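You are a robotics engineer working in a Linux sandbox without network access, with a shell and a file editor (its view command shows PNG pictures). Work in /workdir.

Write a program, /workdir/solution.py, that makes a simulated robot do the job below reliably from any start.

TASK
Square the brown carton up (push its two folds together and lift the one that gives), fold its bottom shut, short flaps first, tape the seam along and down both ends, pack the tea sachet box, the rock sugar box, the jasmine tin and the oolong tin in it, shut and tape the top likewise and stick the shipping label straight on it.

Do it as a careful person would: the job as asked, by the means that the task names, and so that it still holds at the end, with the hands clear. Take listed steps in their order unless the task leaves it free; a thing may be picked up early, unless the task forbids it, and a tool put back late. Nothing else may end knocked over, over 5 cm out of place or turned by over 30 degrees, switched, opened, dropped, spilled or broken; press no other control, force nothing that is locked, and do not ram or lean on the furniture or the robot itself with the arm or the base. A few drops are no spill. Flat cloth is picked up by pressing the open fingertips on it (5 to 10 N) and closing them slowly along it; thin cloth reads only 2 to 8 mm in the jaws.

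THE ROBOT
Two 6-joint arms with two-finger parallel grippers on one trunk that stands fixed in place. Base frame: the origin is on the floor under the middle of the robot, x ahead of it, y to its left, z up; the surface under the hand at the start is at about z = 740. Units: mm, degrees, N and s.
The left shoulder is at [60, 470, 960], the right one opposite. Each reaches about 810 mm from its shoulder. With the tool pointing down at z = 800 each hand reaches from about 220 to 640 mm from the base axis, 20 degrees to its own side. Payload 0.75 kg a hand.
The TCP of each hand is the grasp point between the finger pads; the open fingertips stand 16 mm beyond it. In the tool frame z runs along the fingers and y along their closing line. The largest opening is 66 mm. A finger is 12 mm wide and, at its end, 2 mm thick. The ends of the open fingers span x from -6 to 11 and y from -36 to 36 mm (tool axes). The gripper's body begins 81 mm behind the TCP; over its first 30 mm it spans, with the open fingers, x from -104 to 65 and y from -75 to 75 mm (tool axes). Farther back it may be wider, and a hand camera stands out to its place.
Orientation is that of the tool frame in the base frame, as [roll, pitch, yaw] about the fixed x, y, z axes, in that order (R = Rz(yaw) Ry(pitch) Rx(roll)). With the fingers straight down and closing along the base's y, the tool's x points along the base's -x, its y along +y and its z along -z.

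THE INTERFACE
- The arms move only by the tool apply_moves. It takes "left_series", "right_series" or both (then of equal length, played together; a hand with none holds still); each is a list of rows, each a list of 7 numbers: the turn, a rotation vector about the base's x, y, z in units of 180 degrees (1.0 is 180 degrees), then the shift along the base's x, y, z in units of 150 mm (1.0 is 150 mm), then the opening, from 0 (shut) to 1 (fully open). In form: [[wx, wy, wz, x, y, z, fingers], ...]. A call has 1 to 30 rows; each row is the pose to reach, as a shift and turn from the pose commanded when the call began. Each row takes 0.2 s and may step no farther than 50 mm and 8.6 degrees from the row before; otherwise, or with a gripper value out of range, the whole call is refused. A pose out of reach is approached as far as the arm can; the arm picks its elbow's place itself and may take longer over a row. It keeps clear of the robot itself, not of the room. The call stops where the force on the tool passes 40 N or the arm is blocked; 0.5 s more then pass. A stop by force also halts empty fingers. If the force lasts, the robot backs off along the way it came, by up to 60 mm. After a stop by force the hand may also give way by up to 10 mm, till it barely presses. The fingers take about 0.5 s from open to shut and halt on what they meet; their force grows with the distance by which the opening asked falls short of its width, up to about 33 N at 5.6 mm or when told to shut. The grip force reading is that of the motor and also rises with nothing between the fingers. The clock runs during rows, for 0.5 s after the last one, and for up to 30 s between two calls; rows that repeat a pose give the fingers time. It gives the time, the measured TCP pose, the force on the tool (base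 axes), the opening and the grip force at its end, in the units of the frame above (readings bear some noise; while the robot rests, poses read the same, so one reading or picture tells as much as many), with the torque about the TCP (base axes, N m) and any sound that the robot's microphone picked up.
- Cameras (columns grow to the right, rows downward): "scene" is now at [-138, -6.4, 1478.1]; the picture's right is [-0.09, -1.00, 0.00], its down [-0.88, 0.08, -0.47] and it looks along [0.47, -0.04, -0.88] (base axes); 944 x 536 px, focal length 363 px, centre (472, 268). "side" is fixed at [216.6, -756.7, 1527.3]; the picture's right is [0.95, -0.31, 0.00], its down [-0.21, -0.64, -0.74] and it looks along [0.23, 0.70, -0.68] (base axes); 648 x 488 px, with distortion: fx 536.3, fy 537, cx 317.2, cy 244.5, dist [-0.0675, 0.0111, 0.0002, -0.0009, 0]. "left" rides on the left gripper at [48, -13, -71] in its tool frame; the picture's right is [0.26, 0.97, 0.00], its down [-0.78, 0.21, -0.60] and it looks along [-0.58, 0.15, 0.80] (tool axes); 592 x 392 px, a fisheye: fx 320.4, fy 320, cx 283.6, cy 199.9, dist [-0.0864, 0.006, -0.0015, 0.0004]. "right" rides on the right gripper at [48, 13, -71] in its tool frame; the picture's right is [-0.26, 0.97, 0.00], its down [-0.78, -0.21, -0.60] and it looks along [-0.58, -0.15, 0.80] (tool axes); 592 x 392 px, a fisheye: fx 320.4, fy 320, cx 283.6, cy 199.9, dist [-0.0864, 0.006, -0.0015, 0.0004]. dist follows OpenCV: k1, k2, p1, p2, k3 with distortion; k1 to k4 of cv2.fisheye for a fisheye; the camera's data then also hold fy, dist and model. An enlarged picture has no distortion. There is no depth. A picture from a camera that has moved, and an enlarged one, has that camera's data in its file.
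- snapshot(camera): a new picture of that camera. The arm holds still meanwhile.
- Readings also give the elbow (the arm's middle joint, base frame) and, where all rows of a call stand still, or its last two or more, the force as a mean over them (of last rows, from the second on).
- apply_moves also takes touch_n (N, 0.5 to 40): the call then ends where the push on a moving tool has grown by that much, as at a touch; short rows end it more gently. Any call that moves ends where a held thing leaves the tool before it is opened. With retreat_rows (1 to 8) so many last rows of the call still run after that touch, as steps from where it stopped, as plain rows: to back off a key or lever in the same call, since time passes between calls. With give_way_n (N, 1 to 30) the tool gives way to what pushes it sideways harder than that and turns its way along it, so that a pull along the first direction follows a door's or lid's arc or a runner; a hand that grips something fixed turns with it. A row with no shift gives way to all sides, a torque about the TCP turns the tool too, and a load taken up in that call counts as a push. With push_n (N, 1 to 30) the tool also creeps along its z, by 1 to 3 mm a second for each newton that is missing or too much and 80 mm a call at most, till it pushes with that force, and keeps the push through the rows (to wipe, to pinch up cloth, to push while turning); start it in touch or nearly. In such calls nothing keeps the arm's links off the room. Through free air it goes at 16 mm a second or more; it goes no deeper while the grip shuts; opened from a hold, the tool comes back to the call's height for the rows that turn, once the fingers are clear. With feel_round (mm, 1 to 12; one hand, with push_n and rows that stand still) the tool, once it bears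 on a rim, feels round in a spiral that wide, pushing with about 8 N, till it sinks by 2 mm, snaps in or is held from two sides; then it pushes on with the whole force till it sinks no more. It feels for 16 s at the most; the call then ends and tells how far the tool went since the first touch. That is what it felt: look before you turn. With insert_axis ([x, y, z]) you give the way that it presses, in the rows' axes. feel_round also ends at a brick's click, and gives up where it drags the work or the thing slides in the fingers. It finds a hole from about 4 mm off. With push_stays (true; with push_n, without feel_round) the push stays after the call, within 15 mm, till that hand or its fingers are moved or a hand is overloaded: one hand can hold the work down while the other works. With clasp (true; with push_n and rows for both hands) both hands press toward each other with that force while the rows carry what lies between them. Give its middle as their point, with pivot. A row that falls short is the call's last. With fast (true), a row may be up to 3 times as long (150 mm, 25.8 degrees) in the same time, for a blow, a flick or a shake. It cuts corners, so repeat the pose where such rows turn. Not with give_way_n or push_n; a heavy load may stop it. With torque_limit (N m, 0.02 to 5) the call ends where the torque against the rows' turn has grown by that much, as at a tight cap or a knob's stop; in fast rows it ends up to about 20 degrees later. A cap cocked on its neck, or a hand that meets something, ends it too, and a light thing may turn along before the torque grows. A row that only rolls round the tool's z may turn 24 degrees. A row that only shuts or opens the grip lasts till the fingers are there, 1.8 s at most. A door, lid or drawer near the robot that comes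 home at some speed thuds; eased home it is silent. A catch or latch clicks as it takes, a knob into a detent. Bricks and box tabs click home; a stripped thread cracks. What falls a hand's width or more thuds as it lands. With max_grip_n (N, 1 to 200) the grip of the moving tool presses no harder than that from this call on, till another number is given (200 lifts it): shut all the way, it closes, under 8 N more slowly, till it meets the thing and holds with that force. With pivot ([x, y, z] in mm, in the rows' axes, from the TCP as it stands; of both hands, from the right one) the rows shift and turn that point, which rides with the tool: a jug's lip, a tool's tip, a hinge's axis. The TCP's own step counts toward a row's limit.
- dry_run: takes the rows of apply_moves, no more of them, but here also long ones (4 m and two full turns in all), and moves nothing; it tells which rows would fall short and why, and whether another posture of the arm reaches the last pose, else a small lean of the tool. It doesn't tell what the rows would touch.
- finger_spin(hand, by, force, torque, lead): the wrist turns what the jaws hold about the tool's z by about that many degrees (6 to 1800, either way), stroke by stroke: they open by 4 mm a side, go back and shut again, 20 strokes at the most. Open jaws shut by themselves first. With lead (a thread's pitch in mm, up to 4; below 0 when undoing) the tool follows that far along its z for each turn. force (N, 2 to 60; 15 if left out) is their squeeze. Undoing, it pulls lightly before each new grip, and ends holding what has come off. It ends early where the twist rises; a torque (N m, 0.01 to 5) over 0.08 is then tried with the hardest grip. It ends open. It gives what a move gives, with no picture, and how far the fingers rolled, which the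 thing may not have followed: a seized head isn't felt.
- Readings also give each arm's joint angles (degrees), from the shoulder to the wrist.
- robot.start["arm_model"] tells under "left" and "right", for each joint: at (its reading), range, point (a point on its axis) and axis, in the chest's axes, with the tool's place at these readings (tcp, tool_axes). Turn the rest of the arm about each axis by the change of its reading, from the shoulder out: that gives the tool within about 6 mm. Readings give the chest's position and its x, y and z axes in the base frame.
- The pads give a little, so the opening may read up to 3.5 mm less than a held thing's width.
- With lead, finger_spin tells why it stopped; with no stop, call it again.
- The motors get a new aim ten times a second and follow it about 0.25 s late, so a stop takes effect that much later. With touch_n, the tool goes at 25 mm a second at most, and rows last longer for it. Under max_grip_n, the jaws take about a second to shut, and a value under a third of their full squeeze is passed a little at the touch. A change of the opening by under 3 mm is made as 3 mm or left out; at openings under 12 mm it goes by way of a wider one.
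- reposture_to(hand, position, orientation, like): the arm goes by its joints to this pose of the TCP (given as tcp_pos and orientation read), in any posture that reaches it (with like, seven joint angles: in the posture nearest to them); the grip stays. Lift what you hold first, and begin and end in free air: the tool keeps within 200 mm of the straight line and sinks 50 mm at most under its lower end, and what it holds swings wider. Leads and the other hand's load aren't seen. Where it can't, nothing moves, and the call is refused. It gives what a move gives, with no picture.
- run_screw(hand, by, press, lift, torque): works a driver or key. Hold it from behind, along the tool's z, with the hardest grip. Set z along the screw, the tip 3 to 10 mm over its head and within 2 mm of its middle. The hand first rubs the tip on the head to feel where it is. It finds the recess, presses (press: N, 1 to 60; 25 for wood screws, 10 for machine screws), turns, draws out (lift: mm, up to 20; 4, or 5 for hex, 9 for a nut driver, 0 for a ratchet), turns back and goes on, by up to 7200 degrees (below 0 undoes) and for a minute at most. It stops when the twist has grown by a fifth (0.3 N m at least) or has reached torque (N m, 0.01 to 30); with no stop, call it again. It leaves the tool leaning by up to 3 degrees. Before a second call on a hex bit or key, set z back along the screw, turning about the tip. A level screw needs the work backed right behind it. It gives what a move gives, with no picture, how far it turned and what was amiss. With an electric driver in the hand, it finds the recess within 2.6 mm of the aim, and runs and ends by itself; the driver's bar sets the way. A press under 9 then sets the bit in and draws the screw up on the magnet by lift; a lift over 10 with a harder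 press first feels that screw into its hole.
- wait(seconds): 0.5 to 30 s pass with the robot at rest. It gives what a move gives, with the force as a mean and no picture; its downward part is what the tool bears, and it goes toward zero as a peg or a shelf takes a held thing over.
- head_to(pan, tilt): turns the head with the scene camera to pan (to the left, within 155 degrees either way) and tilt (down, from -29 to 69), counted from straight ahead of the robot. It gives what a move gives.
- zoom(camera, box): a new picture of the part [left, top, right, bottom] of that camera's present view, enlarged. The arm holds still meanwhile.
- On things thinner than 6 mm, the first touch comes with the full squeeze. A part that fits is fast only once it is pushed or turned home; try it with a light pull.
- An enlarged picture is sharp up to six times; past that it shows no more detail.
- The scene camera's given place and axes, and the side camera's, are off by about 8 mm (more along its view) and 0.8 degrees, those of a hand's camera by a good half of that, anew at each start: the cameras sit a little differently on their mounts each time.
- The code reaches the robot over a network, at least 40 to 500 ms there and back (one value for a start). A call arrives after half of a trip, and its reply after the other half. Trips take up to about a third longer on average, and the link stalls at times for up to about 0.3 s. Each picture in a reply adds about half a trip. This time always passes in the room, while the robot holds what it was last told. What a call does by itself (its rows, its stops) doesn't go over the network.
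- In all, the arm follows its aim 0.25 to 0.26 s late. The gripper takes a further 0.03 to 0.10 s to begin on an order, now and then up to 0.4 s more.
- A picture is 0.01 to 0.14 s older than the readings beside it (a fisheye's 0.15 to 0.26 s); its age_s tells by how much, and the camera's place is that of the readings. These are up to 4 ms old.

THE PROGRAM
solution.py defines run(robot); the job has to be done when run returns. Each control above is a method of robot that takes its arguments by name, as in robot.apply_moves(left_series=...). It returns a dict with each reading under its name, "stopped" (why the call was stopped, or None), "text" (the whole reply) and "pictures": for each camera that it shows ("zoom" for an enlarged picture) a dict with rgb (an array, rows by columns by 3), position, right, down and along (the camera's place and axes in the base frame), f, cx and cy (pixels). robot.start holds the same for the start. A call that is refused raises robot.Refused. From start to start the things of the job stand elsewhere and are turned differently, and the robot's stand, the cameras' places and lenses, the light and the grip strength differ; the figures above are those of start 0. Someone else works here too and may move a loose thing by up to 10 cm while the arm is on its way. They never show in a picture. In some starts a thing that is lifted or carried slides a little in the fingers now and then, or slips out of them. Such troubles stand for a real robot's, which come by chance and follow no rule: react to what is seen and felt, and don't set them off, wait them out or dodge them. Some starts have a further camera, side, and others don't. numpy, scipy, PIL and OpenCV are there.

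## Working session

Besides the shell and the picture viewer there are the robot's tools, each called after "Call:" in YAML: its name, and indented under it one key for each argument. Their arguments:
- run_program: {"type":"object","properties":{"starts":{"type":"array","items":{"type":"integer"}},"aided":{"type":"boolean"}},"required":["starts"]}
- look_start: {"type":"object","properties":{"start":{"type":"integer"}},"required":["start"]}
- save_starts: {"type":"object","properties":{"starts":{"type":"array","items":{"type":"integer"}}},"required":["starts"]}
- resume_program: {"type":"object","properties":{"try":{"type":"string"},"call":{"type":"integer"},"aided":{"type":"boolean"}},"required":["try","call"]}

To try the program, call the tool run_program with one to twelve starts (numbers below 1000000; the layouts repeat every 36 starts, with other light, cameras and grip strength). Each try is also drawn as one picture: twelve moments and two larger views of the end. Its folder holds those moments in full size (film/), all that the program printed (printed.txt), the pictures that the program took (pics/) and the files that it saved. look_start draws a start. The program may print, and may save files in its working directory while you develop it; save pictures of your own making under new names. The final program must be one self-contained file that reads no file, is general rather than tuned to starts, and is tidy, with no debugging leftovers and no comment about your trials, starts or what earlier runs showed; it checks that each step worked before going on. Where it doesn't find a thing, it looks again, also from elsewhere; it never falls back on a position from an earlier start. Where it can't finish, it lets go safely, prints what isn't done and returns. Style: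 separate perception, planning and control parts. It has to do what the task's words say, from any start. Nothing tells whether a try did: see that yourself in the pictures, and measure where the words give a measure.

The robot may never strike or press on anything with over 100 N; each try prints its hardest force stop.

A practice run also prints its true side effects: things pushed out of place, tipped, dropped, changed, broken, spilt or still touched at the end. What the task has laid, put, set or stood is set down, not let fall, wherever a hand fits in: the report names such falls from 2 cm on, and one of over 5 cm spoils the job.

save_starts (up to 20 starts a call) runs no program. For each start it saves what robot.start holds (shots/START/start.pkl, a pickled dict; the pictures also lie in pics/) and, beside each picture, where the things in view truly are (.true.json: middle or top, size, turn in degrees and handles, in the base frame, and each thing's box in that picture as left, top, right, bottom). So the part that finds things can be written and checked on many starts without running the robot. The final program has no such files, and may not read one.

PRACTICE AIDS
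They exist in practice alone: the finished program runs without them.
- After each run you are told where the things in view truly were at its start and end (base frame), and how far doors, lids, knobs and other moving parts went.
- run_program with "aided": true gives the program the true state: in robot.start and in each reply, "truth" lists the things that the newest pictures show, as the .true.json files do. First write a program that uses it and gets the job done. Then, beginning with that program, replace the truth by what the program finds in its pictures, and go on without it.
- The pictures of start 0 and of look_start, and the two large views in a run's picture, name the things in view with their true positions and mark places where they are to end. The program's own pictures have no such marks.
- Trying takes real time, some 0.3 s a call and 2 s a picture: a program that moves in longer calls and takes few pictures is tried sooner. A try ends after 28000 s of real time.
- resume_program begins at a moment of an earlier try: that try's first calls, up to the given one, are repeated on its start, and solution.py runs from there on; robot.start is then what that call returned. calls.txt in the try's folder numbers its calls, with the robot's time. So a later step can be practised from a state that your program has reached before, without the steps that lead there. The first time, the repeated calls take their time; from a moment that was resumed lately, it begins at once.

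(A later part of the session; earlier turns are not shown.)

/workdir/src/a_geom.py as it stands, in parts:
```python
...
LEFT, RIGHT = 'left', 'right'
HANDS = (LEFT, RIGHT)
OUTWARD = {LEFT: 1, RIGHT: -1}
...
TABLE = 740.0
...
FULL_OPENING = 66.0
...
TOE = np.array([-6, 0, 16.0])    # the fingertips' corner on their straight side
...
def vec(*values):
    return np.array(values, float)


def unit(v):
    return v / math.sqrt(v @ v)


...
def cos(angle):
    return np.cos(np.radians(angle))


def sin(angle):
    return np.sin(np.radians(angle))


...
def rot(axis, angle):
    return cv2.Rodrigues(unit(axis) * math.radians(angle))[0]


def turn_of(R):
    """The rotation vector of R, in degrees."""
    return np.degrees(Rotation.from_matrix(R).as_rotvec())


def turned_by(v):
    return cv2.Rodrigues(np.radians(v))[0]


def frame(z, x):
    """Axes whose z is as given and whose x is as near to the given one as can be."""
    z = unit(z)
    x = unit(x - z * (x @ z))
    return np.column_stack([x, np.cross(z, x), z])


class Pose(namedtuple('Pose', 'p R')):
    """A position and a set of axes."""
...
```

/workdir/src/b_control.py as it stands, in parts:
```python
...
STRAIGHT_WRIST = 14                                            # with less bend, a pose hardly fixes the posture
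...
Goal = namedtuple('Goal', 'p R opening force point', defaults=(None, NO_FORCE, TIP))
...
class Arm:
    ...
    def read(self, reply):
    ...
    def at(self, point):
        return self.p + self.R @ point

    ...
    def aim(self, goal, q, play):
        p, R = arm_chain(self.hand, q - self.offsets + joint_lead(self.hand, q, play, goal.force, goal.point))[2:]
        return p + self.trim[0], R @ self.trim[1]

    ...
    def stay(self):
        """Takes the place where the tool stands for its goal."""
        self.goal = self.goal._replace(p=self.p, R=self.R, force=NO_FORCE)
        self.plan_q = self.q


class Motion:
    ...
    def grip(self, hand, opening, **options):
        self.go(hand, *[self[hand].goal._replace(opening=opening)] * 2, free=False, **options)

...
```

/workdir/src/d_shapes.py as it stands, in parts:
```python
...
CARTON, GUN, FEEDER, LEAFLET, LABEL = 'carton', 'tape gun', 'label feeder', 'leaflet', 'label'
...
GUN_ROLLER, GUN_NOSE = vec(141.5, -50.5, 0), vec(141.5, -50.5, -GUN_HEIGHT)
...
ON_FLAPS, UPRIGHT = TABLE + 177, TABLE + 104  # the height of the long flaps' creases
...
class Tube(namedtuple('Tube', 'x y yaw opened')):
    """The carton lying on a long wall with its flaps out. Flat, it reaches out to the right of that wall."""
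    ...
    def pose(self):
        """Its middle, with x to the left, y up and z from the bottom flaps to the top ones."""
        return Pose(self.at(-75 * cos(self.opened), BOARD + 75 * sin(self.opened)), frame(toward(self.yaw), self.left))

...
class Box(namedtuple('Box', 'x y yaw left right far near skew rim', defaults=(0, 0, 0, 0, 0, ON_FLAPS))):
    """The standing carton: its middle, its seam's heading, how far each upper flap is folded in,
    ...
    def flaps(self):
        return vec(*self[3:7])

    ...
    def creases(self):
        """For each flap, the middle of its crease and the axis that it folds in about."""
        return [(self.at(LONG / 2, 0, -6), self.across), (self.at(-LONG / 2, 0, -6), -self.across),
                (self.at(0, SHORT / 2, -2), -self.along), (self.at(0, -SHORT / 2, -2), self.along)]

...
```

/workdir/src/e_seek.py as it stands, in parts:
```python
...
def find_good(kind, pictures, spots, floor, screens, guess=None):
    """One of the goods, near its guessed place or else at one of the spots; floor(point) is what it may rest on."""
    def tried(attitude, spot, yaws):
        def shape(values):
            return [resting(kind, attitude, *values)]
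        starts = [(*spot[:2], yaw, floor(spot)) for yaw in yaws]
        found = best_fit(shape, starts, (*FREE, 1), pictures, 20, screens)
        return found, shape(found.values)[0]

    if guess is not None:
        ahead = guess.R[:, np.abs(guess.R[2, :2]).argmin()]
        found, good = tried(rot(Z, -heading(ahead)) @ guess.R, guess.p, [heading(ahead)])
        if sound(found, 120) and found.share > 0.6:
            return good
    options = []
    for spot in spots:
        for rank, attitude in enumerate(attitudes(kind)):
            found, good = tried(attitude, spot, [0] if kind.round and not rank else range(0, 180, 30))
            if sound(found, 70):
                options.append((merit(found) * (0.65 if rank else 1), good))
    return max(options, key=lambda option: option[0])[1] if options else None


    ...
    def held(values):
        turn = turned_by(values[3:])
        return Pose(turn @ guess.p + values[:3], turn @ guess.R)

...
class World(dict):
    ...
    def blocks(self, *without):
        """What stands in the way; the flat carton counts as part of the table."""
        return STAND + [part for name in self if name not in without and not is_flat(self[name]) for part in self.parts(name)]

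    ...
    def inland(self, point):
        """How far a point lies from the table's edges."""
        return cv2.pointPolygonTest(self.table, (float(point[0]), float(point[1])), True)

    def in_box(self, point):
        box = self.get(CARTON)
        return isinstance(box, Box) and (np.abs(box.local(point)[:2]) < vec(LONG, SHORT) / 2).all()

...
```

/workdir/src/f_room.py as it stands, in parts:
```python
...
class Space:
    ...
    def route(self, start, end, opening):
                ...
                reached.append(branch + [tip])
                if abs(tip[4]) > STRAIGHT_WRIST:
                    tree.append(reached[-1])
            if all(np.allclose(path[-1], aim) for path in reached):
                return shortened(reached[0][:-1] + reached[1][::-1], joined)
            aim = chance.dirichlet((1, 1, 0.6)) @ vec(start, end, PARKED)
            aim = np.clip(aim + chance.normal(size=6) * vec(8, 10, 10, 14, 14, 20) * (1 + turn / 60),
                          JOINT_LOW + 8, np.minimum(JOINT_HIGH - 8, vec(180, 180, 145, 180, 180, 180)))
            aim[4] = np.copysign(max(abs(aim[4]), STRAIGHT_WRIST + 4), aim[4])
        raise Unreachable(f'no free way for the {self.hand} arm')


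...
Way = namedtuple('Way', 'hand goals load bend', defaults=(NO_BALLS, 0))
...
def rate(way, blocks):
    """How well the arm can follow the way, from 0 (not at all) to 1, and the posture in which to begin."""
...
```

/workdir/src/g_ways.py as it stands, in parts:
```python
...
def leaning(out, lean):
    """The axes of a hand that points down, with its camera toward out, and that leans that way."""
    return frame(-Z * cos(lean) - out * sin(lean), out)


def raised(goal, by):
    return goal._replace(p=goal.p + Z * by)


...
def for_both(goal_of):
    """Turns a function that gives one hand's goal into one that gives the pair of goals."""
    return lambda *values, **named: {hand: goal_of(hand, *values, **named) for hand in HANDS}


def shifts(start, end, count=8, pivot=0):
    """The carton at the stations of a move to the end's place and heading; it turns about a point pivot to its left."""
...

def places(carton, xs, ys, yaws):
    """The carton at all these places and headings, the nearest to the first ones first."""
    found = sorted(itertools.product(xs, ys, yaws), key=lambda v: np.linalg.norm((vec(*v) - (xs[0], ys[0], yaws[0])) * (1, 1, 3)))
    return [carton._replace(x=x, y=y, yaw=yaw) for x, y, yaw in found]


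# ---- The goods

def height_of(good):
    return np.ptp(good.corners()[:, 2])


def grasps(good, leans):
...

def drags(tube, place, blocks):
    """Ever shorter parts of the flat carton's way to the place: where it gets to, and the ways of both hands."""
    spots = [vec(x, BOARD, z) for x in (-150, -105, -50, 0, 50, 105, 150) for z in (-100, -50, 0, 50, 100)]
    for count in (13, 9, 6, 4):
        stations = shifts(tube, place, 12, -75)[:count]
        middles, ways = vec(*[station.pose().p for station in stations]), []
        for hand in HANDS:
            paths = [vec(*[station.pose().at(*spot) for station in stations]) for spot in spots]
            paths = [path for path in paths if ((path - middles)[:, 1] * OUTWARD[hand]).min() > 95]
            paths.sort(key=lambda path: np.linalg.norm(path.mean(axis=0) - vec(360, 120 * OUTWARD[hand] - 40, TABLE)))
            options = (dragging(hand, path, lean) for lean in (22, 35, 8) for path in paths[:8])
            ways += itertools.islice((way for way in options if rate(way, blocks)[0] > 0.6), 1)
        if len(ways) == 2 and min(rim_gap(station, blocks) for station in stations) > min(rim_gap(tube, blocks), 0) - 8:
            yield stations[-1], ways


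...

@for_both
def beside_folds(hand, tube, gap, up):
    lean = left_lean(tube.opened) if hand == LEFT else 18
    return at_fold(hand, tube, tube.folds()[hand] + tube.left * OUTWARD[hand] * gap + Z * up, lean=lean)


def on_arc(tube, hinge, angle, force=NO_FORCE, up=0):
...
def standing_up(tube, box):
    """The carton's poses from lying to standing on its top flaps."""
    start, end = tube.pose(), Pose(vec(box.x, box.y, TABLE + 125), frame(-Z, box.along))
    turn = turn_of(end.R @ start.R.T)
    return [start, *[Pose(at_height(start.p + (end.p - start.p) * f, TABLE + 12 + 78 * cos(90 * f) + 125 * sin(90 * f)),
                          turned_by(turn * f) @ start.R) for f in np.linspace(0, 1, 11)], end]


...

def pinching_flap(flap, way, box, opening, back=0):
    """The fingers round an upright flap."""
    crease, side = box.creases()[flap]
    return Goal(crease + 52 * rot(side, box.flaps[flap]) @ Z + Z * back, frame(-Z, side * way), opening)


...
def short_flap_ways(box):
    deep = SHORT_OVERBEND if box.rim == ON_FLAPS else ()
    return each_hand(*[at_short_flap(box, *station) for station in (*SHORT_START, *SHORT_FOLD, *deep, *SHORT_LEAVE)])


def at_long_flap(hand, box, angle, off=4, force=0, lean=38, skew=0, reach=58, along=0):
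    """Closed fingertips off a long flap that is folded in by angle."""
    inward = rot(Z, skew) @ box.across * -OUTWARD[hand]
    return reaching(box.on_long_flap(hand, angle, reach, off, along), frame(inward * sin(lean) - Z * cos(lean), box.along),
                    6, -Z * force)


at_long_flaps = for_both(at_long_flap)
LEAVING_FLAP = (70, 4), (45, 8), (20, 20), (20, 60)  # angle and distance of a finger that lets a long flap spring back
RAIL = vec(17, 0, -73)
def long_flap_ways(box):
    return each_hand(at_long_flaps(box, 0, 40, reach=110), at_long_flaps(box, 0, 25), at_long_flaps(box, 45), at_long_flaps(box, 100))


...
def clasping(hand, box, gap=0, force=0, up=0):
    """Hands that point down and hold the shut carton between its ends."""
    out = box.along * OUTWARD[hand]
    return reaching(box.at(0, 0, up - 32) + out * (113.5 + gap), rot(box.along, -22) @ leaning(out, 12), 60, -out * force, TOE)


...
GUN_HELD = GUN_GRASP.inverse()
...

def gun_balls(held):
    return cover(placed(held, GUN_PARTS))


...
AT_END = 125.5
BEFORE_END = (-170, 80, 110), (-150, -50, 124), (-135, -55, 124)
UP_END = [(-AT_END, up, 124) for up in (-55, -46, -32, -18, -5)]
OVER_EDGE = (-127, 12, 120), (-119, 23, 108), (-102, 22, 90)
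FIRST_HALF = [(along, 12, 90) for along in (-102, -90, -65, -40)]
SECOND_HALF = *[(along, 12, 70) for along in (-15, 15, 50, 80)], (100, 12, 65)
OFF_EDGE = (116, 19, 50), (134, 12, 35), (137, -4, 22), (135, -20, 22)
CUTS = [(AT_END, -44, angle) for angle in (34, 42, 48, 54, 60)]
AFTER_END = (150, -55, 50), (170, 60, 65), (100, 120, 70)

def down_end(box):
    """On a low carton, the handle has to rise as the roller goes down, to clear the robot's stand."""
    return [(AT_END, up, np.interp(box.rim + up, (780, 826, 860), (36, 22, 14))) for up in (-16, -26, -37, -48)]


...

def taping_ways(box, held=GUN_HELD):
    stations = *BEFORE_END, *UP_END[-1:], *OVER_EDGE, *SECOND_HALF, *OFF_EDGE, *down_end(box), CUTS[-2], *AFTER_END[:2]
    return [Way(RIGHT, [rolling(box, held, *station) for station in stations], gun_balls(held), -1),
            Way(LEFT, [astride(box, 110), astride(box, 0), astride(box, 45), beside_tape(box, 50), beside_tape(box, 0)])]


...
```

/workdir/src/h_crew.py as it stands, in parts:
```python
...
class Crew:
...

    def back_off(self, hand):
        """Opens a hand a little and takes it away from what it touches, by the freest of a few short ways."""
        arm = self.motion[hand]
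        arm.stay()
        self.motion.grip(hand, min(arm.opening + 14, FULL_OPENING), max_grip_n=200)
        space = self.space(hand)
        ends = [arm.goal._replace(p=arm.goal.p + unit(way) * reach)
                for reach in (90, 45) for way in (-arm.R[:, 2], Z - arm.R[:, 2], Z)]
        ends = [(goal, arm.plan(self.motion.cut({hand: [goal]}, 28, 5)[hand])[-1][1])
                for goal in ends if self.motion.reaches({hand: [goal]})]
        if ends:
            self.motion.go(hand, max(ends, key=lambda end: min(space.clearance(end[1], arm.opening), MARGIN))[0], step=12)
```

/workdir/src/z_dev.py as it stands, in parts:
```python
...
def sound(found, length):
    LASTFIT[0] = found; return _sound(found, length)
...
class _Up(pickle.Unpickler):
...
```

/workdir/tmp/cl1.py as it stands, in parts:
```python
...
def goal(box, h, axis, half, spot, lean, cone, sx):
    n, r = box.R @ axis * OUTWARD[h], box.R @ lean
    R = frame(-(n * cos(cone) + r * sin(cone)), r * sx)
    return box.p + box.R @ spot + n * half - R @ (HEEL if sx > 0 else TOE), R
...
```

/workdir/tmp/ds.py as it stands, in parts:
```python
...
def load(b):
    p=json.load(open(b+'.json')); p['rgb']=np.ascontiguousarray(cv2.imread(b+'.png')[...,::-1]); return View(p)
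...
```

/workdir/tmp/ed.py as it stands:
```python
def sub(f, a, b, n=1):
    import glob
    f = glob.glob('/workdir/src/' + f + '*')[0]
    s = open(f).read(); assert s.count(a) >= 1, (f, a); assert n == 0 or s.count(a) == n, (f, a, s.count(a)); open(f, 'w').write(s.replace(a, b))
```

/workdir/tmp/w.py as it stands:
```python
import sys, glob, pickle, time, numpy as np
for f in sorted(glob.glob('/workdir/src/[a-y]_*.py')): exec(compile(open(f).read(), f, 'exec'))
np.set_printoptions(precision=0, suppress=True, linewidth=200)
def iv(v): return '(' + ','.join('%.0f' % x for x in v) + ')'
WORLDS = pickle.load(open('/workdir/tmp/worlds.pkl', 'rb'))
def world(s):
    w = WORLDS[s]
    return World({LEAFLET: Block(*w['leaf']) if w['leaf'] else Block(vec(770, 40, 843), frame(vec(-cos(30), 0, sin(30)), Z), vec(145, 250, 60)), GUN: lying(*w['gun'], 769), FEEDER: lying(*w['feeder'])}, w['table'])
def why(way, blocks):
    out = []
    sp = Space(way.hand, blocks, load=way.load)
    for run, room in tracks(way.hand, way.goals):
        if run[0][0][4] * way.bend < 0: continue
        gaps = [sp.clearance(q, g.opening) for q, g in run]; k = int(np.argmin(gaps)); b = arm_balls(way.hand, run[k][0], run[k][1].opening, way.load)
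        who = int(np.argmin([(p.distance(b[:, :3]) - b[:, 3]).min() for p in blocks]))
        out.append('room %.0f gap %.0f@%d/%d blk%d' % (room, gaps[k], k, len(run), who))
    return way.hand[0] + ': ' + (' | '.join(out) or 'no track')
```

```bash
cd /workdir && cat > tmp/t2.py <<'EOF'
exec(open('tmp/w.py').read())
w = world(2); blocks = w.blocks(GUN)
for x, y, yaw, sk in ((340,-20,142,0), (360,-20,142,0), (375,-20,142,0), (360,-20,142,-4), (360,-40,142,0), (360,20,142,0), (360,-20,150,0), (360,-20,130,0), (360,45,150,0)):
    box = Box(x, y, yaw, 88, 88, 0, 0, sk); out = []
    for lean, skew in ((38,0),(30,0),(38,15),(38,28),(38,-15),(32,20)):
        f = lambda *a, **k: at_long_flap(LEFT, box, *a, lean=lean, skew=skew, **k)
        way = Way(LEFT, [f(0, 40, reach=110), f(0, 25), f(45), f(100)])
        out.append('%d/%d:%.2f' % (lean, skew, rate(way, blocks)[0]))
    print((x, y, yaw, sk), ' '.join(out), '|', [round(rate(v, blocks)[0], 2) for v in long_flap_ways(box) + short_flap_ways(box)], why(long_flap_ways(box)[0], blocks))
print()
def pe(hand, pose, opening, back=0, up=0, lean=44):
    R = pose.R @ frame(Z * cos(lean) - Y * sin(lean), -Y)
    return Goal(pose.at(110 * OUTWARD[hand], 20 * lean / 44, -103 - back) + Z * up, R, opening)
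def sp(box): return Pose(vec(box.x, box.y, TABLE + 125), frame(-Z, box.along))
tube = Tube(375, 0, 0, 86)
for x, y, yaw in ((340,-20,142), (360,-20,142), (375,-20,150), (360,-60,150), (360,45,150), (360,45,125), (385,-85,142)):
  out = []
  for lean in (0, 12, -12):
    end = Box(290, 0, 90); poses = standing_up(tube, end)
    for hand in HANDS:
        goals = [pe(hand, p, 0) for p in poses] + [pe(hand, poses[-1], 24, lean=lean)] + [pe(hand, sp(b), 0, up=10, lean=lean) for b in shifts(end, Box(x, y, yaw))] + [pe(hand, sp(Box(x, y, yaw)), 40, up=48, lean=lean)]
        out.append('%d %s' % (lean, why(Way(hand, goals), blocks)))
  print((x, y, yaw), ' ; '.join(out))
EOF
OMP_NUM_THREADS=1 python3 tmp/t2.py
```

```text
(340, -20, 142, 0) 38/0:1.00 30/0:1.00 38/15:1.00 38/28:1.00 38/-15:0.00 32/20:1.00 | [1, 1, 1, 1] l: room 12 gap 169@10/11 blk1
(360, -20, 142, 0) 38/0:0.86 30/0:0.55 38/15:1.00 38/28:1.00 38/-15:0.00 32/20:1.00 | [np.float64(0.86), 1, 1, 1] l: room 7 gap 168@10/11 blk1
(375, -20, 142, 0) 38/0:0.07 30/0:0.00 38/15:1.00 38/28:1.00 38/-15:0.00 32/20:1.00 | [np.float64(0.07), 1, 1, 1] l: room 1 gap 167@0/11 blk1
(360, -20, 142, -4) 38/0:0.00 30/0:0.00 38/15:1.00 38/28:1.00 38/-15:0.00 32/20:1.00 | [0, 1, 1, 1] l: no track
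(360, -40, 142, 0) 38/0:0.20 30/0:0.00 38/15:1.00 38/28:1.00 38/-15:0.00 32/20:1.00 | [np.float64(0.2), 1, 1, 1] l: room 2 gap 167@0/11 blk1
(360, 20, 142, 0) 38/0:1.00 30/0:1.00 38/15:1.00 38/28:1.00 38/-15:0.07 32/20:1.00 | [1, 1, 1, 1] l: room 13 gap 170@10/11 blk1
(360, -20, 150, 0) 38/0:1.00 30/0:1.00 38/15:1.00 38/28:1.00 38/-15:0.87 32/20:1.00 | [1, 1, 1, np.float64(0.92)] l: room 17 gap 170@10/11 blk1
(360, -20, 130, 0) 38/0:0.00 30/0:0.00 38/15:0.00 38/28:1.00 38/-15:0.00 32/20:0.08 | [0, 1, 1, 1] l: no track
(360, 45, 150, 0) 38/0:1.00 30/0:1.00 38/15:1.00 38/28:1.00 38/-15:1.00 32/20:1.00 | [1, 1, 1, 0] l: room 23 gap 175@10/11 blk1

(340, -20, 142) 0 l: room 9 gap 10@0/51 blk0 ; 0 r: room 8 gap 10@0/51 blk0 ; 12 l: room 9 gap 10@0/49 blk0 ; 12 r: no track ; -12 l: room 9 gap 10@0/54 blk0 ; -12 r: room 9 gap 10@0/54 blk0
(360, -20, 142) 0 l: room 9 gap 10@0/51 blk0 ; 0 r: room 1 gap 10@0/51 blk0 ; 12 l: room 9 gap 10@0/49 blk0 ; 12 r: no track ; -12 l: room 9 gap 10@0/54 blk0 ; -12 r: room 9 gap 10@0/54 blk0
(375, -20, 150) 0 l: room 9 gap 10@0/51 blk0 ; 0 r: no track ; 12 l: room 9 gap 10@0/49 blk0 ; 12 r: no track ; -12 l: room 9 gap 10@0/54 blk0 ; -12 r: room 9 gap 10@0/54 blk0
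(360, -60, 150) 0 l: room 9 gap 10@0/51 blk0 ; 0 r: room 7 gap 10@0/51 blk0 ; 12 l: room 9 gap 10@0/49 blk0 ; 12 r: no track ; -12 l: room 1 gap 10@0/54 blk0 ; -12 r: room 9 gap 10@0/54 blk0
(360, 45, 150) 0 l: room 9 gap 10@0/51 blk0 ; 0 r: no track ; 12 l: room 9 gap 10@0/49 blk0 ; 12 r: no track ; -12 l: room 9 gap 10@0/54 blk0 ; -12 r: no track
(360, 45, 125) 0 l: room 9 gap 10@0/43 blk0 ; 0 r: no track ; 12 l: room 9 gap 10@0/41 blk0 ; 12 r: no track ; -12 l: room 9 gap 10@0/46 blk0 ; -12 r: room 9 gap 10@0/46 blk0
(385, -85, 142) 0 l: room 2 gap 10@0/51 blk0 ; 0 r: room 9 gap 10@0/51 blk0 ; 12 l: room 9 gap 10@0/49 blk0 ; 12 r: no track ; -12 l: no track ; -12 r: room 9 gap 10@0/54 blk0
```

```bash
cd /workdir && grep -E "TIP|tea s" runs/098_start*/log.txt | cut -c1-170 | head -30; grep -E "TROUBLE|GAVE" runs/098_start*/log.txt | grep -v "do not give" | cut -c10-190 | head -70
```

```text
runs/098_start0/log.txt:  [82] see tea sache (520,205,761) 0.16/135 n3 err(-13,5,0) y1 t0
runs/098_start2/log.txt:  [160] see tea sache (483,254,761) 0.60/500 n3 err(2,5,0) y-0 t0
runs/098_start2/log.txt:  [185] see tea sache (483,254,761) 0.61/505 n3 err(2,5,0) y-0 t0
runs/098_start2/log.txt:  [189] see tea sache (483,254,761) 0.60/500 n3 err(2,5,0) y-0 t0
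runs/098_start2/log.txt:  [193] see tea sache (483,254,761) 0.61/505 n3 err(2,5,0) y-0 t0
runs/098_start2/log.txt:  [219] see tea sache (483,254,761) 0.61/505 n3 err(2,5,0) y-1 t0
runs/098_start2/log.txt:  [224] see tea sache (483,254,761) 0.60/500 n3 err(2,5,0) y-0 t0
runs/098_start2/log.txt:  [321] see tea sache (483,254,761) 0.74/565 n3 err(2,5,0) y-0 t0
runs/098_start29/log.txt:  [82] see tea sache (389,92,761) 0.37/305 n3 err(-0,-5,0) y-0 t0
runs/098_start30/log.txt:  [83] see tea sache (225,349,767)TIP 0.14/60 n3 err(19,3,-6) y0 t0
runs/098_start30/log.txt:  [86] see tea sache (225,349,768)TIP 0.84/130 n3 err(7,3,-7) y-0 t0
runs/098_start30/log.txt:  [108] see tea sache (225,349,768)TIP 0.84/130 n3 err(7,3,-7) y0 t0
runs/098_start30/log.txt:  [115] see tea sache (213,351,760) 0.17/85 n2 err(18,1,1) y-0 t0
runs/098_start31/log.txt:  [82] see tea sache (395,194,760) 0.18/150 n3 err(7,-8,1) y-2 t0
runs/098_start34/log.txt:  [81] see tea sache (606,112,761) 0.29/210 n3 err(-8,2,0) y2 t0
runs/098_start34/log.txt:  [130] see tea sache (335,427,768)TIP 0.15/50 n3 err(3,-1,-7) y-1 t0
runs/098_start34/log.txt:  [155] see tea sache (335,427,768)TIP 0.71/185 n3 err(3,-1,-7) y-0 t0
runs/098_start34/log.txt:  [158] see tea sache (335,427,768)TIP 0.73/190 n3 err(3,-1,-7) y-0 t0
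runs/098_start34/log.txt:  [240] see tea sache (335,427,768)TIP 0.73/190 n3 err(3,-1,-7) y-1 t0
runs/098_start6/log.txt:  [83] see tea sache (316,209,761) 0.32/265 n3 err(5,1,0) y0 t0
start0/log.txt:  [625] TROUBLE the carton does not come along @ persist:2044 shut_bottom:2332 bring_carton:2247
start0/log.txt:  [752] TROUBLE the carton does not come along @ persist:2044 shut_bottom:2332 bring_carton:2247
start0/log.txt:  [879] TROUBLE the carton does not come along @ persist:2044 shut_bottom:2332 bring_carton:2247
start0/log.txt:GAVE UP fold its bottom shut the carton does not come along
start15/log.txt:  [528] TROUBLE the carton does not come along @ persist:2044 shut_bottom:2332 bring_carton:2247
start15/log.txt:  [655] TROUBLE the carton does not come along @ persist:2044 shut_bottom:2332 bring_carton:2247
start15/log.txt:  [783] TROUBLE the carton does not come along @ persist:2044 shut_bottom:2332 bring_carton:2247
start15/log.txt:GAVE UP fold its bottom shut the carton does not come along
start2/log.txt:  [471] TROUBLE the carton does not come along @ persist:2044 shut_bottom:2332 bring_carton:2247
start2/log.txt:  [641] TROUBLE the robot refused a call: it found no way there; nothing moved @ persist:2044 tape:2485 begin:1900 travel:1887
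start2/log.txt:  [745] TROUBLE the tape gun is held back @ persist:2044 tape:2482 run_tape:2522 roll:2455
start2/log.txt:  [755] TROUBLE there is no room for the arms @ persist:2044 tape:2473 approach:1990
start2/log.txt:GAVE UP tape the bottom there is no room for the arms
start21/log.txt:  [301] TROUBLE there is no room for the arms @ persist:2044 shut_bottom:2332 bring_carton:2246 lead_box:2265 approach:1990
start21/log.txt:  [309] TROUBLE there is no room for the arms @ persist:2044 shut_bottom:2332 bring_carton:2246 lead_box:2265 approach:1990
start21/log.txt:  [317] TROUBLE there is no room for the arms @ persist:2044 shut_bottom:2332 bring_carton:2246 lead_box:2265 approach:1990
start21/log.txt:GAVE UP fold its bottom shut there is no room for the arms
start26/log.txt:  [266] TROUBLE there is no room for the arms @ persist:2044 shut_bottom:2334 approach:1990
start26/log.txt:  [418] TROUBLE the tape does not stick @ persist:2044 tape:2482 run_tape:2509 start_tape:2536
start26/log.txt:  [468] TROUBLE the right arm cannot reach [ 452.  -69. 1140.] @ persist:2044 tape:2482 run_tape:2512 roll:2447
start26/log.txt:  [477] TROUBLE there is no room for the arms @ persist:2044 tape:2473 approach:1990
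start26/log.txt:GAVE UP tape the bottom there is no room for the arms
start29/log.txt:  [485] TROUBLE the carton does not come along @ persist:2044 shut_bottom:2332 bring_carton:2247
start29/log.txt:  [613] TROUBLE the carton does not come along @ persist:2044 shut_bottom:2332 bring_carton:2247
start29/log.txt:  [740] TROUBLE the carton does not come along @ persist:2044 shut_bottom:2332 bring_carton:2247
start29/log.txt:GAVE UP fold its bottom shut the carton does not come along
start3/log.txt:  [281] TROUBLE stopped in row 1 (right hand): the force on the tool passed its limit at 43 N (the readings are from @ persist:2044 square_up:2156 push_folds:2166
start30/log.txt:  [522] TROUBLE the tape does not run down both ends @ persist:2044 tape:2487 check_tape:2499
start30/log.txt:  [660] TROUBLE the tape does not run down both ends @ persist:2044 tape:2487 check_tape:2499
start30/log.txt:  [793] TROUBLE the tape does not run down both ends @ persist:2044 tape:2487 check_tape:2499
start30/log.txt:GAVE UP tape the bottom the tape does not run down both ends
start31/log.txt:  [96] TROUBLE stopped in row 5 (left hand): the held thing left the tool; the commanded pose is now the measured o @ persist:2044 clear_table:2140 stow:2105 pick_up
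start34/log.txt:  [391] TROUBLE the carton does not come along @ persist:2044 shut_bottom:2332 bring_carton:2247
start34/log.txt:  [518] TROUBLE the carton does not come along @ persist:2044 shut_bottom:2332 bring_carton:2247
start34/log.txt:  [645] TROUBLE the carton does not come along @ persist:2044 shut_bottom:2332 bring_carton:2247
start34/log.txt:GAVE UP fold its bottom shut the carton does not come along
start4/log.txt:  [220] TROUBLE stopped in row 4 (left hand): the force on the tool passed its limit at 40 N (the readings are from  @ persist:2044 square_up:2156 push_folds:2178
start4/log.txt:  [270] TROUBLE stopped in row 4 (left hand): the force on the tool passed its limit at 40 N (the readings are from  @ persist:2044 square_up:2156 push_folds:2178
start4/log.txt:  [318] TROUBLE stopped in row 4 (left hand): the force on the tool passed its limit at 42 N (the readings are from  @ persist:2044 square_up:2156 push_folds:2178
start4/log.txt:GAVE UP square the carton up stopped in row 4 (left hand): the force on the tool passed its limit at 42 N (the readings are from after the stop); the commanded pose i
start6/log.txt:  [811] TROUBLE a hand was held back @ persist:2044 tape:2470 bring_carton:2246 slide_box:2286 check_arrival:2075
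```

```bash
cd /workdir && cat mock.py | head -150; cat mk2.sh; cat src/e_fit.py | sed -n 1,154p | grep -n "def \|merit" 
```

```text
"""kinematic dry run of the job with perfect perception: python3 mock.py starts(comma/all) [-v]"""
import sys, glob, pickle, time, traceback, numpy as np
for f in sorted(glob.glob('/workdir/src/[a-y]_*.py')): exec(compile(open(f).read(), f, 'exec'))
np.set_printoptions(precision=0, suppress=True, linewidth=200)
V = '-v' in sys.argv; LAST = next((int(a[2:]) for a in sys.argv if a.startswith('-l')), 99)
def iv(v): return '(' + ','.join('%.0f' % x for x in v) + ')'
WORLDS = pickle.load(open('/workdir/tmp/worlds.pkl', 'rb'))
class Refused(Exception): pass
class Robot:
    Refused = Refused
    def __init__(s): s.start = pickle.load(open('/workdir/shots/0/start.pkl', 'rb')); s.rows = s.calls = 0
    def __getattr__(s, name):
        def f(**kw):
            s.calls += 1; n = max([len(v) for k, v in kw.items() if k.endswith('_series')] or [0]); assert n <= 30; s.rows += n
            return {'stopped': None, 'text': 'heard: rip, snap'}
        return f
mv = Motion.move; JOB = None
def move(self, ways, step=28, turn=5.5, free=True, **k):
    plans = {h: self[h].plan(g) for h, g in self.cut(ways, step, turn).items()}
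    for i in range(0, len(next(iter(plans.values()))), 3):
        B = {h: arm_balls(h, plans[h][i][1] if h in plans else self[h].q, plans[h][i][0].opening if h in plans else self[h].opening, JOB.loads.get(h, NO_BALLS)) for h in HANDS}
        gaps = {'arms': (np.linalg.norm(B[LEFT][:, None, :3] - B[RIGHT][:, :3], axis=2) - B[LEFT][:, 3:] - B[RIGHT][:, 3]).min()}
        A = np.vstack([B[h] for h in plans])
        for n, parts in (('stand', STAND), ('leaf', JOB.world.parts(LEAFLET)), ('feeder', JOB.world.parts(FEEDER))): gaps[n] = min((p.distance(A[:, :3]) - A[:, 3]).min() for p in parts)
        for n, g in gaps.items():
            if g < 0 and g < JOB.tight.get((JOB.now, n), 0) and (JOB.now, n) != ('label', 'feeder'): JOB.tight[JOB.now, n] = g
    mv(self, ways, step, turn, False, **k)
    for h in ways:
        A = self[h]; A.p, A.R, A.q = A.goal.p, A.goal.R, A.plan_q; A.opening = A.goal.opening or 22
Motion.move = move
Motion.feel = lambda *a, **k: True
tape_shown = lambda *a: JOB.now == 'tape'
LAID = [0]
find_label = lambda p, g, loose: (LAID.__setitem__(0, 1) or g) if loose > 1 else g if LAID[0] else None
Sight.shot = Sight.picture = lambda *a: None
class Mock(Job):
    def survey(s):
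        w = WORLDS[s.s]; s.park()
        s.world = World({LEAFLET: Block(*w['leaf']) if w['leaf'] else Block(vec(770, 40, 843), frame(vec(-cos(30), 0, sin(30)), Z), vec(145, 250, 60)), GUN: lying(*w['gun'], 769), FEEDER: lying(*w['feeder']), CARTON: Tube(*w['tube'], FLAT),
                         **{n: resting(GOODS[n], np.eye(3), *v) for n, v in w['goods'].items()}}, w['table'])
    def note(s, *a, **k): return True
    def close_pictures(s, *a): return [None]
    def wide_pictures(s): return []
    def inspect(s, *g, **k):
        if V and g: print('      carton', iv(g[0]))
        return Job.inspect(s, *g[:1], **k)
    def check_width(s, *a, **k): pass
    def gauge_gun(s): return s.held[RIGHT][1]
    def __getattr__(s, n): raise AttributeError(n)
    def put_down(s, hand, goal):
        n = s.held[hand][0]; Job.put_down(s, hand, goal)
        if V: print('      put', hand, n, iv(s.world[n].p))
for n in dir(Job):
    if n.startswith('verify_'): setattr(Mock, n, lambda *a, **k: None)
for s in range(36) if sys.argv[1] == 'all' else range(sys.argv[1] == 'odd', 36, 2) if sys.argv[1] in ('odd', 'even') else map(int, sys.argv[1].split(',')):
    r = Robot(); JOB = job = Mock(r); job.s = s; job.tight = {}; job.world[FEEDER] = lying(900, 0, 0); t0 = time.time(); res = 'ok'; LAID[0] = 0
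    for name, step in job.steps()[:LAST + 1]:
        job.now = step.__name__; t1 = time.time()
        try: step()
        except Trouble as e:
            tb = [f for f in traceback.extract_tb(e.__traceback__) if 'i_job' in f.filename]
            res = 'FAIL %s: %s @ %s' % (job.now, e, ' '.join('%s:%d' % (f.name, f.lineno) for f in tb)); break
        if V: print('  ', job.now, 'rows', r.rows, 'cpu %.1f' % (time.time() - t1))
    print(s, res, 'calls', r.calls, 'rows', r.rows, 'cpu %.0f' % (time.time() - t0), ' '.join('%s/%s:%.0f' % (*k, g) for k, g in job.tight.items()), flush=True)
#!/bin/bash
# both cores: mk2.sh [-lN]
export OMP_NUM_THREADS=1
python3 mock.py even "$@" > tmp/mock0.txt 2>&1 & python3 mock.py odd "$@" > tmp/mock1.txt 2>&1; wait; sort -n tmp/mock0.txt tmp/mock1.txt > tmp/mock.txt
18:def table_colour(view):
29:    def __init__(self, view, white):
48:    def sample(self, points, *layers):
52:    def patches(self, paint, height, least):
61:def outline(blocks, eye, screens=(), only=None, spacing=5):
87:def edges_near(line, blocks, picture, reach):
98:    def sides(values, size):
113:def fit(shape, start, spread, pictures, reaches=(16, 10, 6, 4, 3), screens=()):
142:def agreement(blocks, pictures):
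147:def merit(found):
151:def best_fit(shape, starts, spread, pictures, reach=30, screens=()):
154:    return fit(shape, max(rough, key=merit).values, spread, pictures, (8, 5, 4, 3), screens) if rough else None
```

```bash
cd /workdir && cp -r src src_ctx13 && cat > tmp/e1.py <<'EOF'
exec(open('tmp/ed.py').read())
# ---- perception
sub('e_seek', """        if sound(found, 120) and found.share > 0.6:
            return good""", """        if sound(found, 120) and found.share > 0.6 and good.R[2, 2] > 0.9:
            return good""")
sub('e_seek', """    def in_box(self, point):""", """    def footing(self, carton):
        \"\"\"How much farther from the table's edge the carton is than it has to be, to neither tip nor hang on it.\"\"\"
        walls = [crease for crease, _ in carton.creases()[2:]] if isinstance(carton, Box) and carton.rim == ON_FLAPS else []
        return min([self.inland(carton) - 68, *[self.inland(wall) - 12 for wall in walls]])

    def in_box(self, point):""")
# ---- room
sub('f_room', """            aim[4] = np.copysign(max(abs(aim[4]), STRAIGHT_WRIST + 4), aim[4])""",
"""            aim[4] = np.copysign(max(abs(aim[4]), STRAIGHT_WRIST + 4), start[4] if start[4] * end[4] > 0 else aim[4])""")
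# ---- ways
sub('g_ways', '''def places(carton, xs, ys, yaws):
    """The carton at all these places and headings, the nearest to the first ones first."""
    found = sorted(itertools.product(xs, ys, yaws), key=lambda v: np.linalg.norm((vec(*v) - (xs[0], ys[0], yaws[0])) * (1, 1, 3)))
    return [carton._replace(x=x, y=y, yaw=yaw) for x, y, yaw in found]
''', '''def places(carton, xs, ys, yaws):
    """The carton at all these places and headings, the nearest to the first ones first."""
    found = sorted(itertools.product(xs, ys, yaws), key=lambda v: np.linalg.norm((vec(*v) - (xs[0], ys[0], yaws[0])) * (1, 1, 3)))
    return [carton._replace(x=x, y=y, yaw=yaw) for x, y, yaw in found]


def safe_places(world, carton, spots):
    """Those of the places that are well on the table, or else the ones that are most so."""
    found = places(carton, *spots)
    least = min(max(map(world.footing, found)) - 5, 0)
    return [place for place in found if world.footing(place) >= least]
''')
sub('g_ways', '''def drags(tube, place, blocks):
    """Ever shorter parts of the flat carton's way to the place: where it gets to, and the ways of both hands."""
''', '''def drags(world, place):
    """Ever shorter parts of the flat carton's way to the place: where it gets to, and the ways of both hands."""
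    tube, blocks = world[CARTON], world.blocks()
''')
sub('g_ways', """            paths = [path for path in paths if ((path - middles)[:, 1] * OUTWARD[hand]).min() > 95]
""", """            paths = [path for path in paths
                     if ((path - middles)[:, 1] * OUTWARD[hand]).min() > 95 and min(map(world.inland, path)) > 5]
""")
sub('g_ways', '''def pinching_flap(flap, way, box, opening, back=0):
    """The fingers round an upright flap."""
    crease, side = box.creases()[flap]
    return Goal(crease + 52 * rot(side, box.flaps[flap]) @ Z + Z * back, frame(-Z, side * way), opening)
''', '''def pinching_flap(flap, way, lean, box, opening, back=0):
    """The fingers round an upright flap."""
    crease, side = box.creases()[flap]
    return Goal(crease + 53 * rot(side, box.flaps[flap]) @ Z + Z * back, leaning(side * way, lean), opening)
''')
sub('g_ways', '''@for_both
def at_short_flap(''', '''BY_BOTH_ENDS = {LEFT: partial(pinching_flap, 0, -1, 0), RIGHT: partial(pinching_flap, 1, 1, 16)}


def flap_grips(box):
    """The hands that may lead the open carton, each with its grip. Held by both short flaps, it stays square."""
    if box.near < -25:
        return [{RIGHT: steadying}]
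    upright = np.abs(box.flaps) < 25
    return [BY_BOTH_ENDS] * all(upright[:2]) + [{HANDS[flap % 2]: partial(pinching_flap, flap, way, 0)}
                                               for flap in (1, 0, 3, 2) for way in (1, -1) if upright[flap]]


def leading_ways(start, end, grips):
    """From over the flaps to their grip, along with the carton, and away. Two hands lift it, one lets it slide."""
    lift = 11 if len(grips) > 1 else 3
    return [Way(hand, [grip(start, 40, 75), grip(start, 40), *[raised(grip(box, 0), lift) for box in shifts(start, end)],
                       grip(end, 0), grip(end, 30, 65)]) for hand, grip in grips.items()]


@for_both
def at_short_flap(''')
sub('g_ways', """at_long_flaps = for_both(at_long_flap)
LEAVING_FLAP""", """@for_both
def at_long_flaps(hand, box, angle, off=4, reach=58):
    return at_long_flap(hand, box, angle, off, skew=18 * (hand == LEFT), reach=reach)


LEAVING_FLAP""")
sub('g_ways', "rot(box.along, -22) @ leaning(out, 12), 60, -out * force, TOE)", "rot(box.along, -22) @ leaning(out, 12), 52, -out * force, TOE)")
sub('g_ways', '''def gun_balls(held):''', '''def eased(held, share):
    """The gun thought of as having turned in the hand by only this share; its roller stays where it is."""
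    R = turned_by(turn_of(held.R @ GUN_HELD.R.T) * share) @ GUN_HELD.R
    return Pose(held.at(*GUN_ROLLER) - R @ GUN_ROLLER, R)


def gun_balls(held):''')
sub('g_ways', '''BEFORE_END = (-170, 80, 110), (-150, -50, 124), (-135, -55, 124)
UP_END = [(-AT_END, up, 124) for up in (-55, -46, -32, -18, -5)]
OVER_EDGE = (-127, 12, 120), (-119, 23, 108), (-102, 22, 90)
FIRST_HALF = [(along, 12, 90) for along in (-102, -90, -65, -40)]
''', '''SLANTS = 150, 142, 134, 125  # at the first end; the flatter the gun lies, the less it twists in the grip
ABOVE_END = -170, 80, 110
FIRST_HALF = [(along, 12, 90) for along in (-95, -83, -62, -40)]
''')
sub('g_ways', '''def down_end(box):''', '''def before_end(slant):
    return (-150, -48, slant), (-135, -52, slant)


def up_end(slant):
    return [(-AT_END, up, slant) for up in (-52, -43, -31, -19)]


def over_edge(slant):
    return (-128, 12, (slant + 118) / 2), (-118, 23, 108), (-95, 22, 90)


def down_end(box):''')
sub('g_ways', '''def taping_ways(box, held=GUN_HELD):
    stations = *BEFORE_END, *UP_END[-1:], *OVER_EDGE, *SECOND_HALF, *OFF_EDGE, *down_end(box), CUTS[-2], *AFTER_END[:2]
    return [''', '''def from_edge(box):
    return *FIRST_HALF, *SECOND_HALF, *OFF_EDGE, *down_end(box), CUTS[-2], *AFTER_END[:2]


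def taping_ways(box, slant, held=GUN_HELD):
    stations = ABOVE_END, *before_end(slant), (-AT_END, -5, slant), *over_edge(slant), *from_edge(box)
    return [''')
# ---- crew
sub('h_crew', '''    def back_off(self, hand):
        """Opens a hand a little and takes it away from what it touches, by the freest of a few short ways."""
        arm = self.motion[hand]
        arm.stay()
        self.motion.grip(hand, min(arm.opening + 14, FULL_OPENING), max_grip_n=200)
        space = self.space(hand)
        ends = [arm.goal._replace(p=arm.goal.p + unit(way) * reach)
                for reach in (90, 45) for way in (-arm.R[:, 2], Z - arm.R[:, 2], Z)]
''', '''    def back_off(self, hand):
        """Takes a hand away from what it touches, by the freest of a few short ways. One without a load opens first."""
        arm = self.motion[hand]
        arm.stay()
        ways = [-arm.R[:, 2], Z - arm.R[:, 2], Z]
        if hand in self.loads:
            ways.reverse()
        else:
            self.motion.grip(hand, min(arm.opening + 14, FULL_OPENING), max_grip_n=200)
        space = self.space(hand)
        ends = [arm.goal._replace(p=arm.goal.p + unit(way) * reach) for reach in (90, 45) for way in ways]
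''')
EOF
python3 tmp/e1.py && python3 - <<'EOF'
import pickle, numpy as np, cv2
W = pickle.load(open('/workdir/tmp/worlds.pkl','rb'))
for s in range(36):
    t = W[s]['table']; 
    e = [next((x for x in range(190, 500, 2) if cv2.pointPolygonTest(t, (float(x), float(y)), False) >= 0), None) for y in (-300,-100,0,100,300)]
    print(s, e, end=' | ' if s % 3 != 2 else '\n')
EOF
```

```text
0 [232, 234, 236, 236, 240] | 1 [266, 268, 270, 270, 276] | 2 [212, 216, 220, 222, 228]
3 [496, 360, 292, 230, 230] | 4 [260, 260, 260, 260, 260] | 5 [None, 418, 336, 252, 200]
6 [220, 220, 220, 220, 220] | 7 [208, 210, 212, 214, 218] | 8 [None, 416, 312, 250, 250]
9 [442, 348, 302, 256, 250] | 10 [214, 216, 216, 218, 220] | 11 [230, 230, 230, 230, 230]
12 [None, None, None, None, 346] | 13 [None, 270, 266, 262, 260] | 14 [234, 236, 236, 238, 240]
15 [256, 252, 250, 250, 250] | 16 [260, 260, 260, 260, 260] | 17 [None, None, 326, 250, 250]
18 [208, 210, 212, 214, 218] | 19 [270, 270, 270, 270, 270] | 20 [214, 216, 216, 218, 220]
21 [None, None, 290, 290, 290] | 22 [None, None, None, None, 260] | 23 [None, None, None, 480, 248]
24 [None, 220, 220, 220, 220] | 25 [254, 256, 258, 258, 260] | 26 [None, None, None, None, 220]
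27 [230, 230, 230, 230, 230] | 28 [232, 234, 236, 238, 242] | 29 [236, 240, 242, 244, 248]
30 [208, 212, 212, 214, 218] | 31 [234, 236, 236, 238, 240] | 32 [474, 342, 276, 230, 230]
33 [266, 268, 270, 270, 276] | 34 [266, 268, 270, 270, 276] | 35 [220, 220, 220, 220, 220]
```

```bash
cd /workdir && cat > tmp/ck.py <<'EOF'
import sys, glob, pickle, time, numpy as np
for f in sorted(glob.glob('/workdir/src/[a-z]_*.py')): exec(compile(open(f).read(), f, 'exec'))
def ck(run, start, n=None):
    fs = sorted(glob.glob('/workdir/runs/%03d_start%d/ck*.pkl' % (run, start)), key=lambda f: int(f.split('ck')[-1][:-4]))
    f = fs[0] if n is None else next(f for f in fs if f.endswith('ck%d.pkl' % n))
    return _Up(open(f, 'rb')).load()
EOF
cat > tmp/t3.py <<'EOF'
exec(open('tmp/ck.py').read())
W = pickle.load(open('/workdir/tmp/worlds.pkl','rb'))
for s in (0,2,3,4,6,15,21,26,29,30,31,34):
    job = ck(98, s)[0]; t = job.world.table
    print(s, [next((x for x in range(190, 500, 2) if cv2.pointPolygonTest(t, (float(x), float(y)), False) >= 0), None) for y in (-500,-300,-100,0,100,300,500)], t[:,0].min(0), t[:,0].max(0))
    W[s]['table'] = t
for s in (5,8,9,12,13,17,22,23,24,32):
    t = W[s]['table'][:,0]; x0 = max(t[:,0].min(), 210); W[s]['table'] = cv2.convexHull(np.vstack([t, [[x0,-650],[x0,300],[t[:,0].max(),-650]]]).astype(np.float32))
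pickle.dump(W, open('/workdir/tmp/worlds.pkl','wb'))
EOF
OMP_NUM_THREADS=1 python3 tmp/t3.py
```

```text
0 [254, 256, 258, 260, 260, 266, None] [ 250. -870.] [890. 450.]
2 [206, 210, 212, 214, 216, 220, None] [ 200. -890.] [890. 400.]
3 [230, 228, 226, 226, 224, 222, 220] [ 220. -710.] [890. 610.]
4 [260, 260, 260, 260, 260, 260, 260] [ 260. -760.] [890. 560.]
6 [220, 220, 220, 220, 220, 220, 220] [ 220. -700.] [890. 600.]
15 [252, 254, 256, 256, 258, 260, 270] [ 250. -790.] [890. 510.]
21 [292, 294, 296, 296, 298, 300, 300] [ 290. -750.] [890. 560.]
26 [230, 228, 226, 226, 224, 222, 220] [ 220. -650.] [890. 660.]
29 [258, 256, 254, 252, 252, 250, None] [ 250. -850.] [890. 460.]
30 [202, 204, 206, 206, 208, 210, 230] [ 200. -800.] [890. 500.]
31 [210, 210, 210, 210, 210, 210, 210] [ 210. -750.] [890. 570.]
34 [244, 248, 252, 254, 258, 262, 280] [ 240. -810.] [890. 510.]
```

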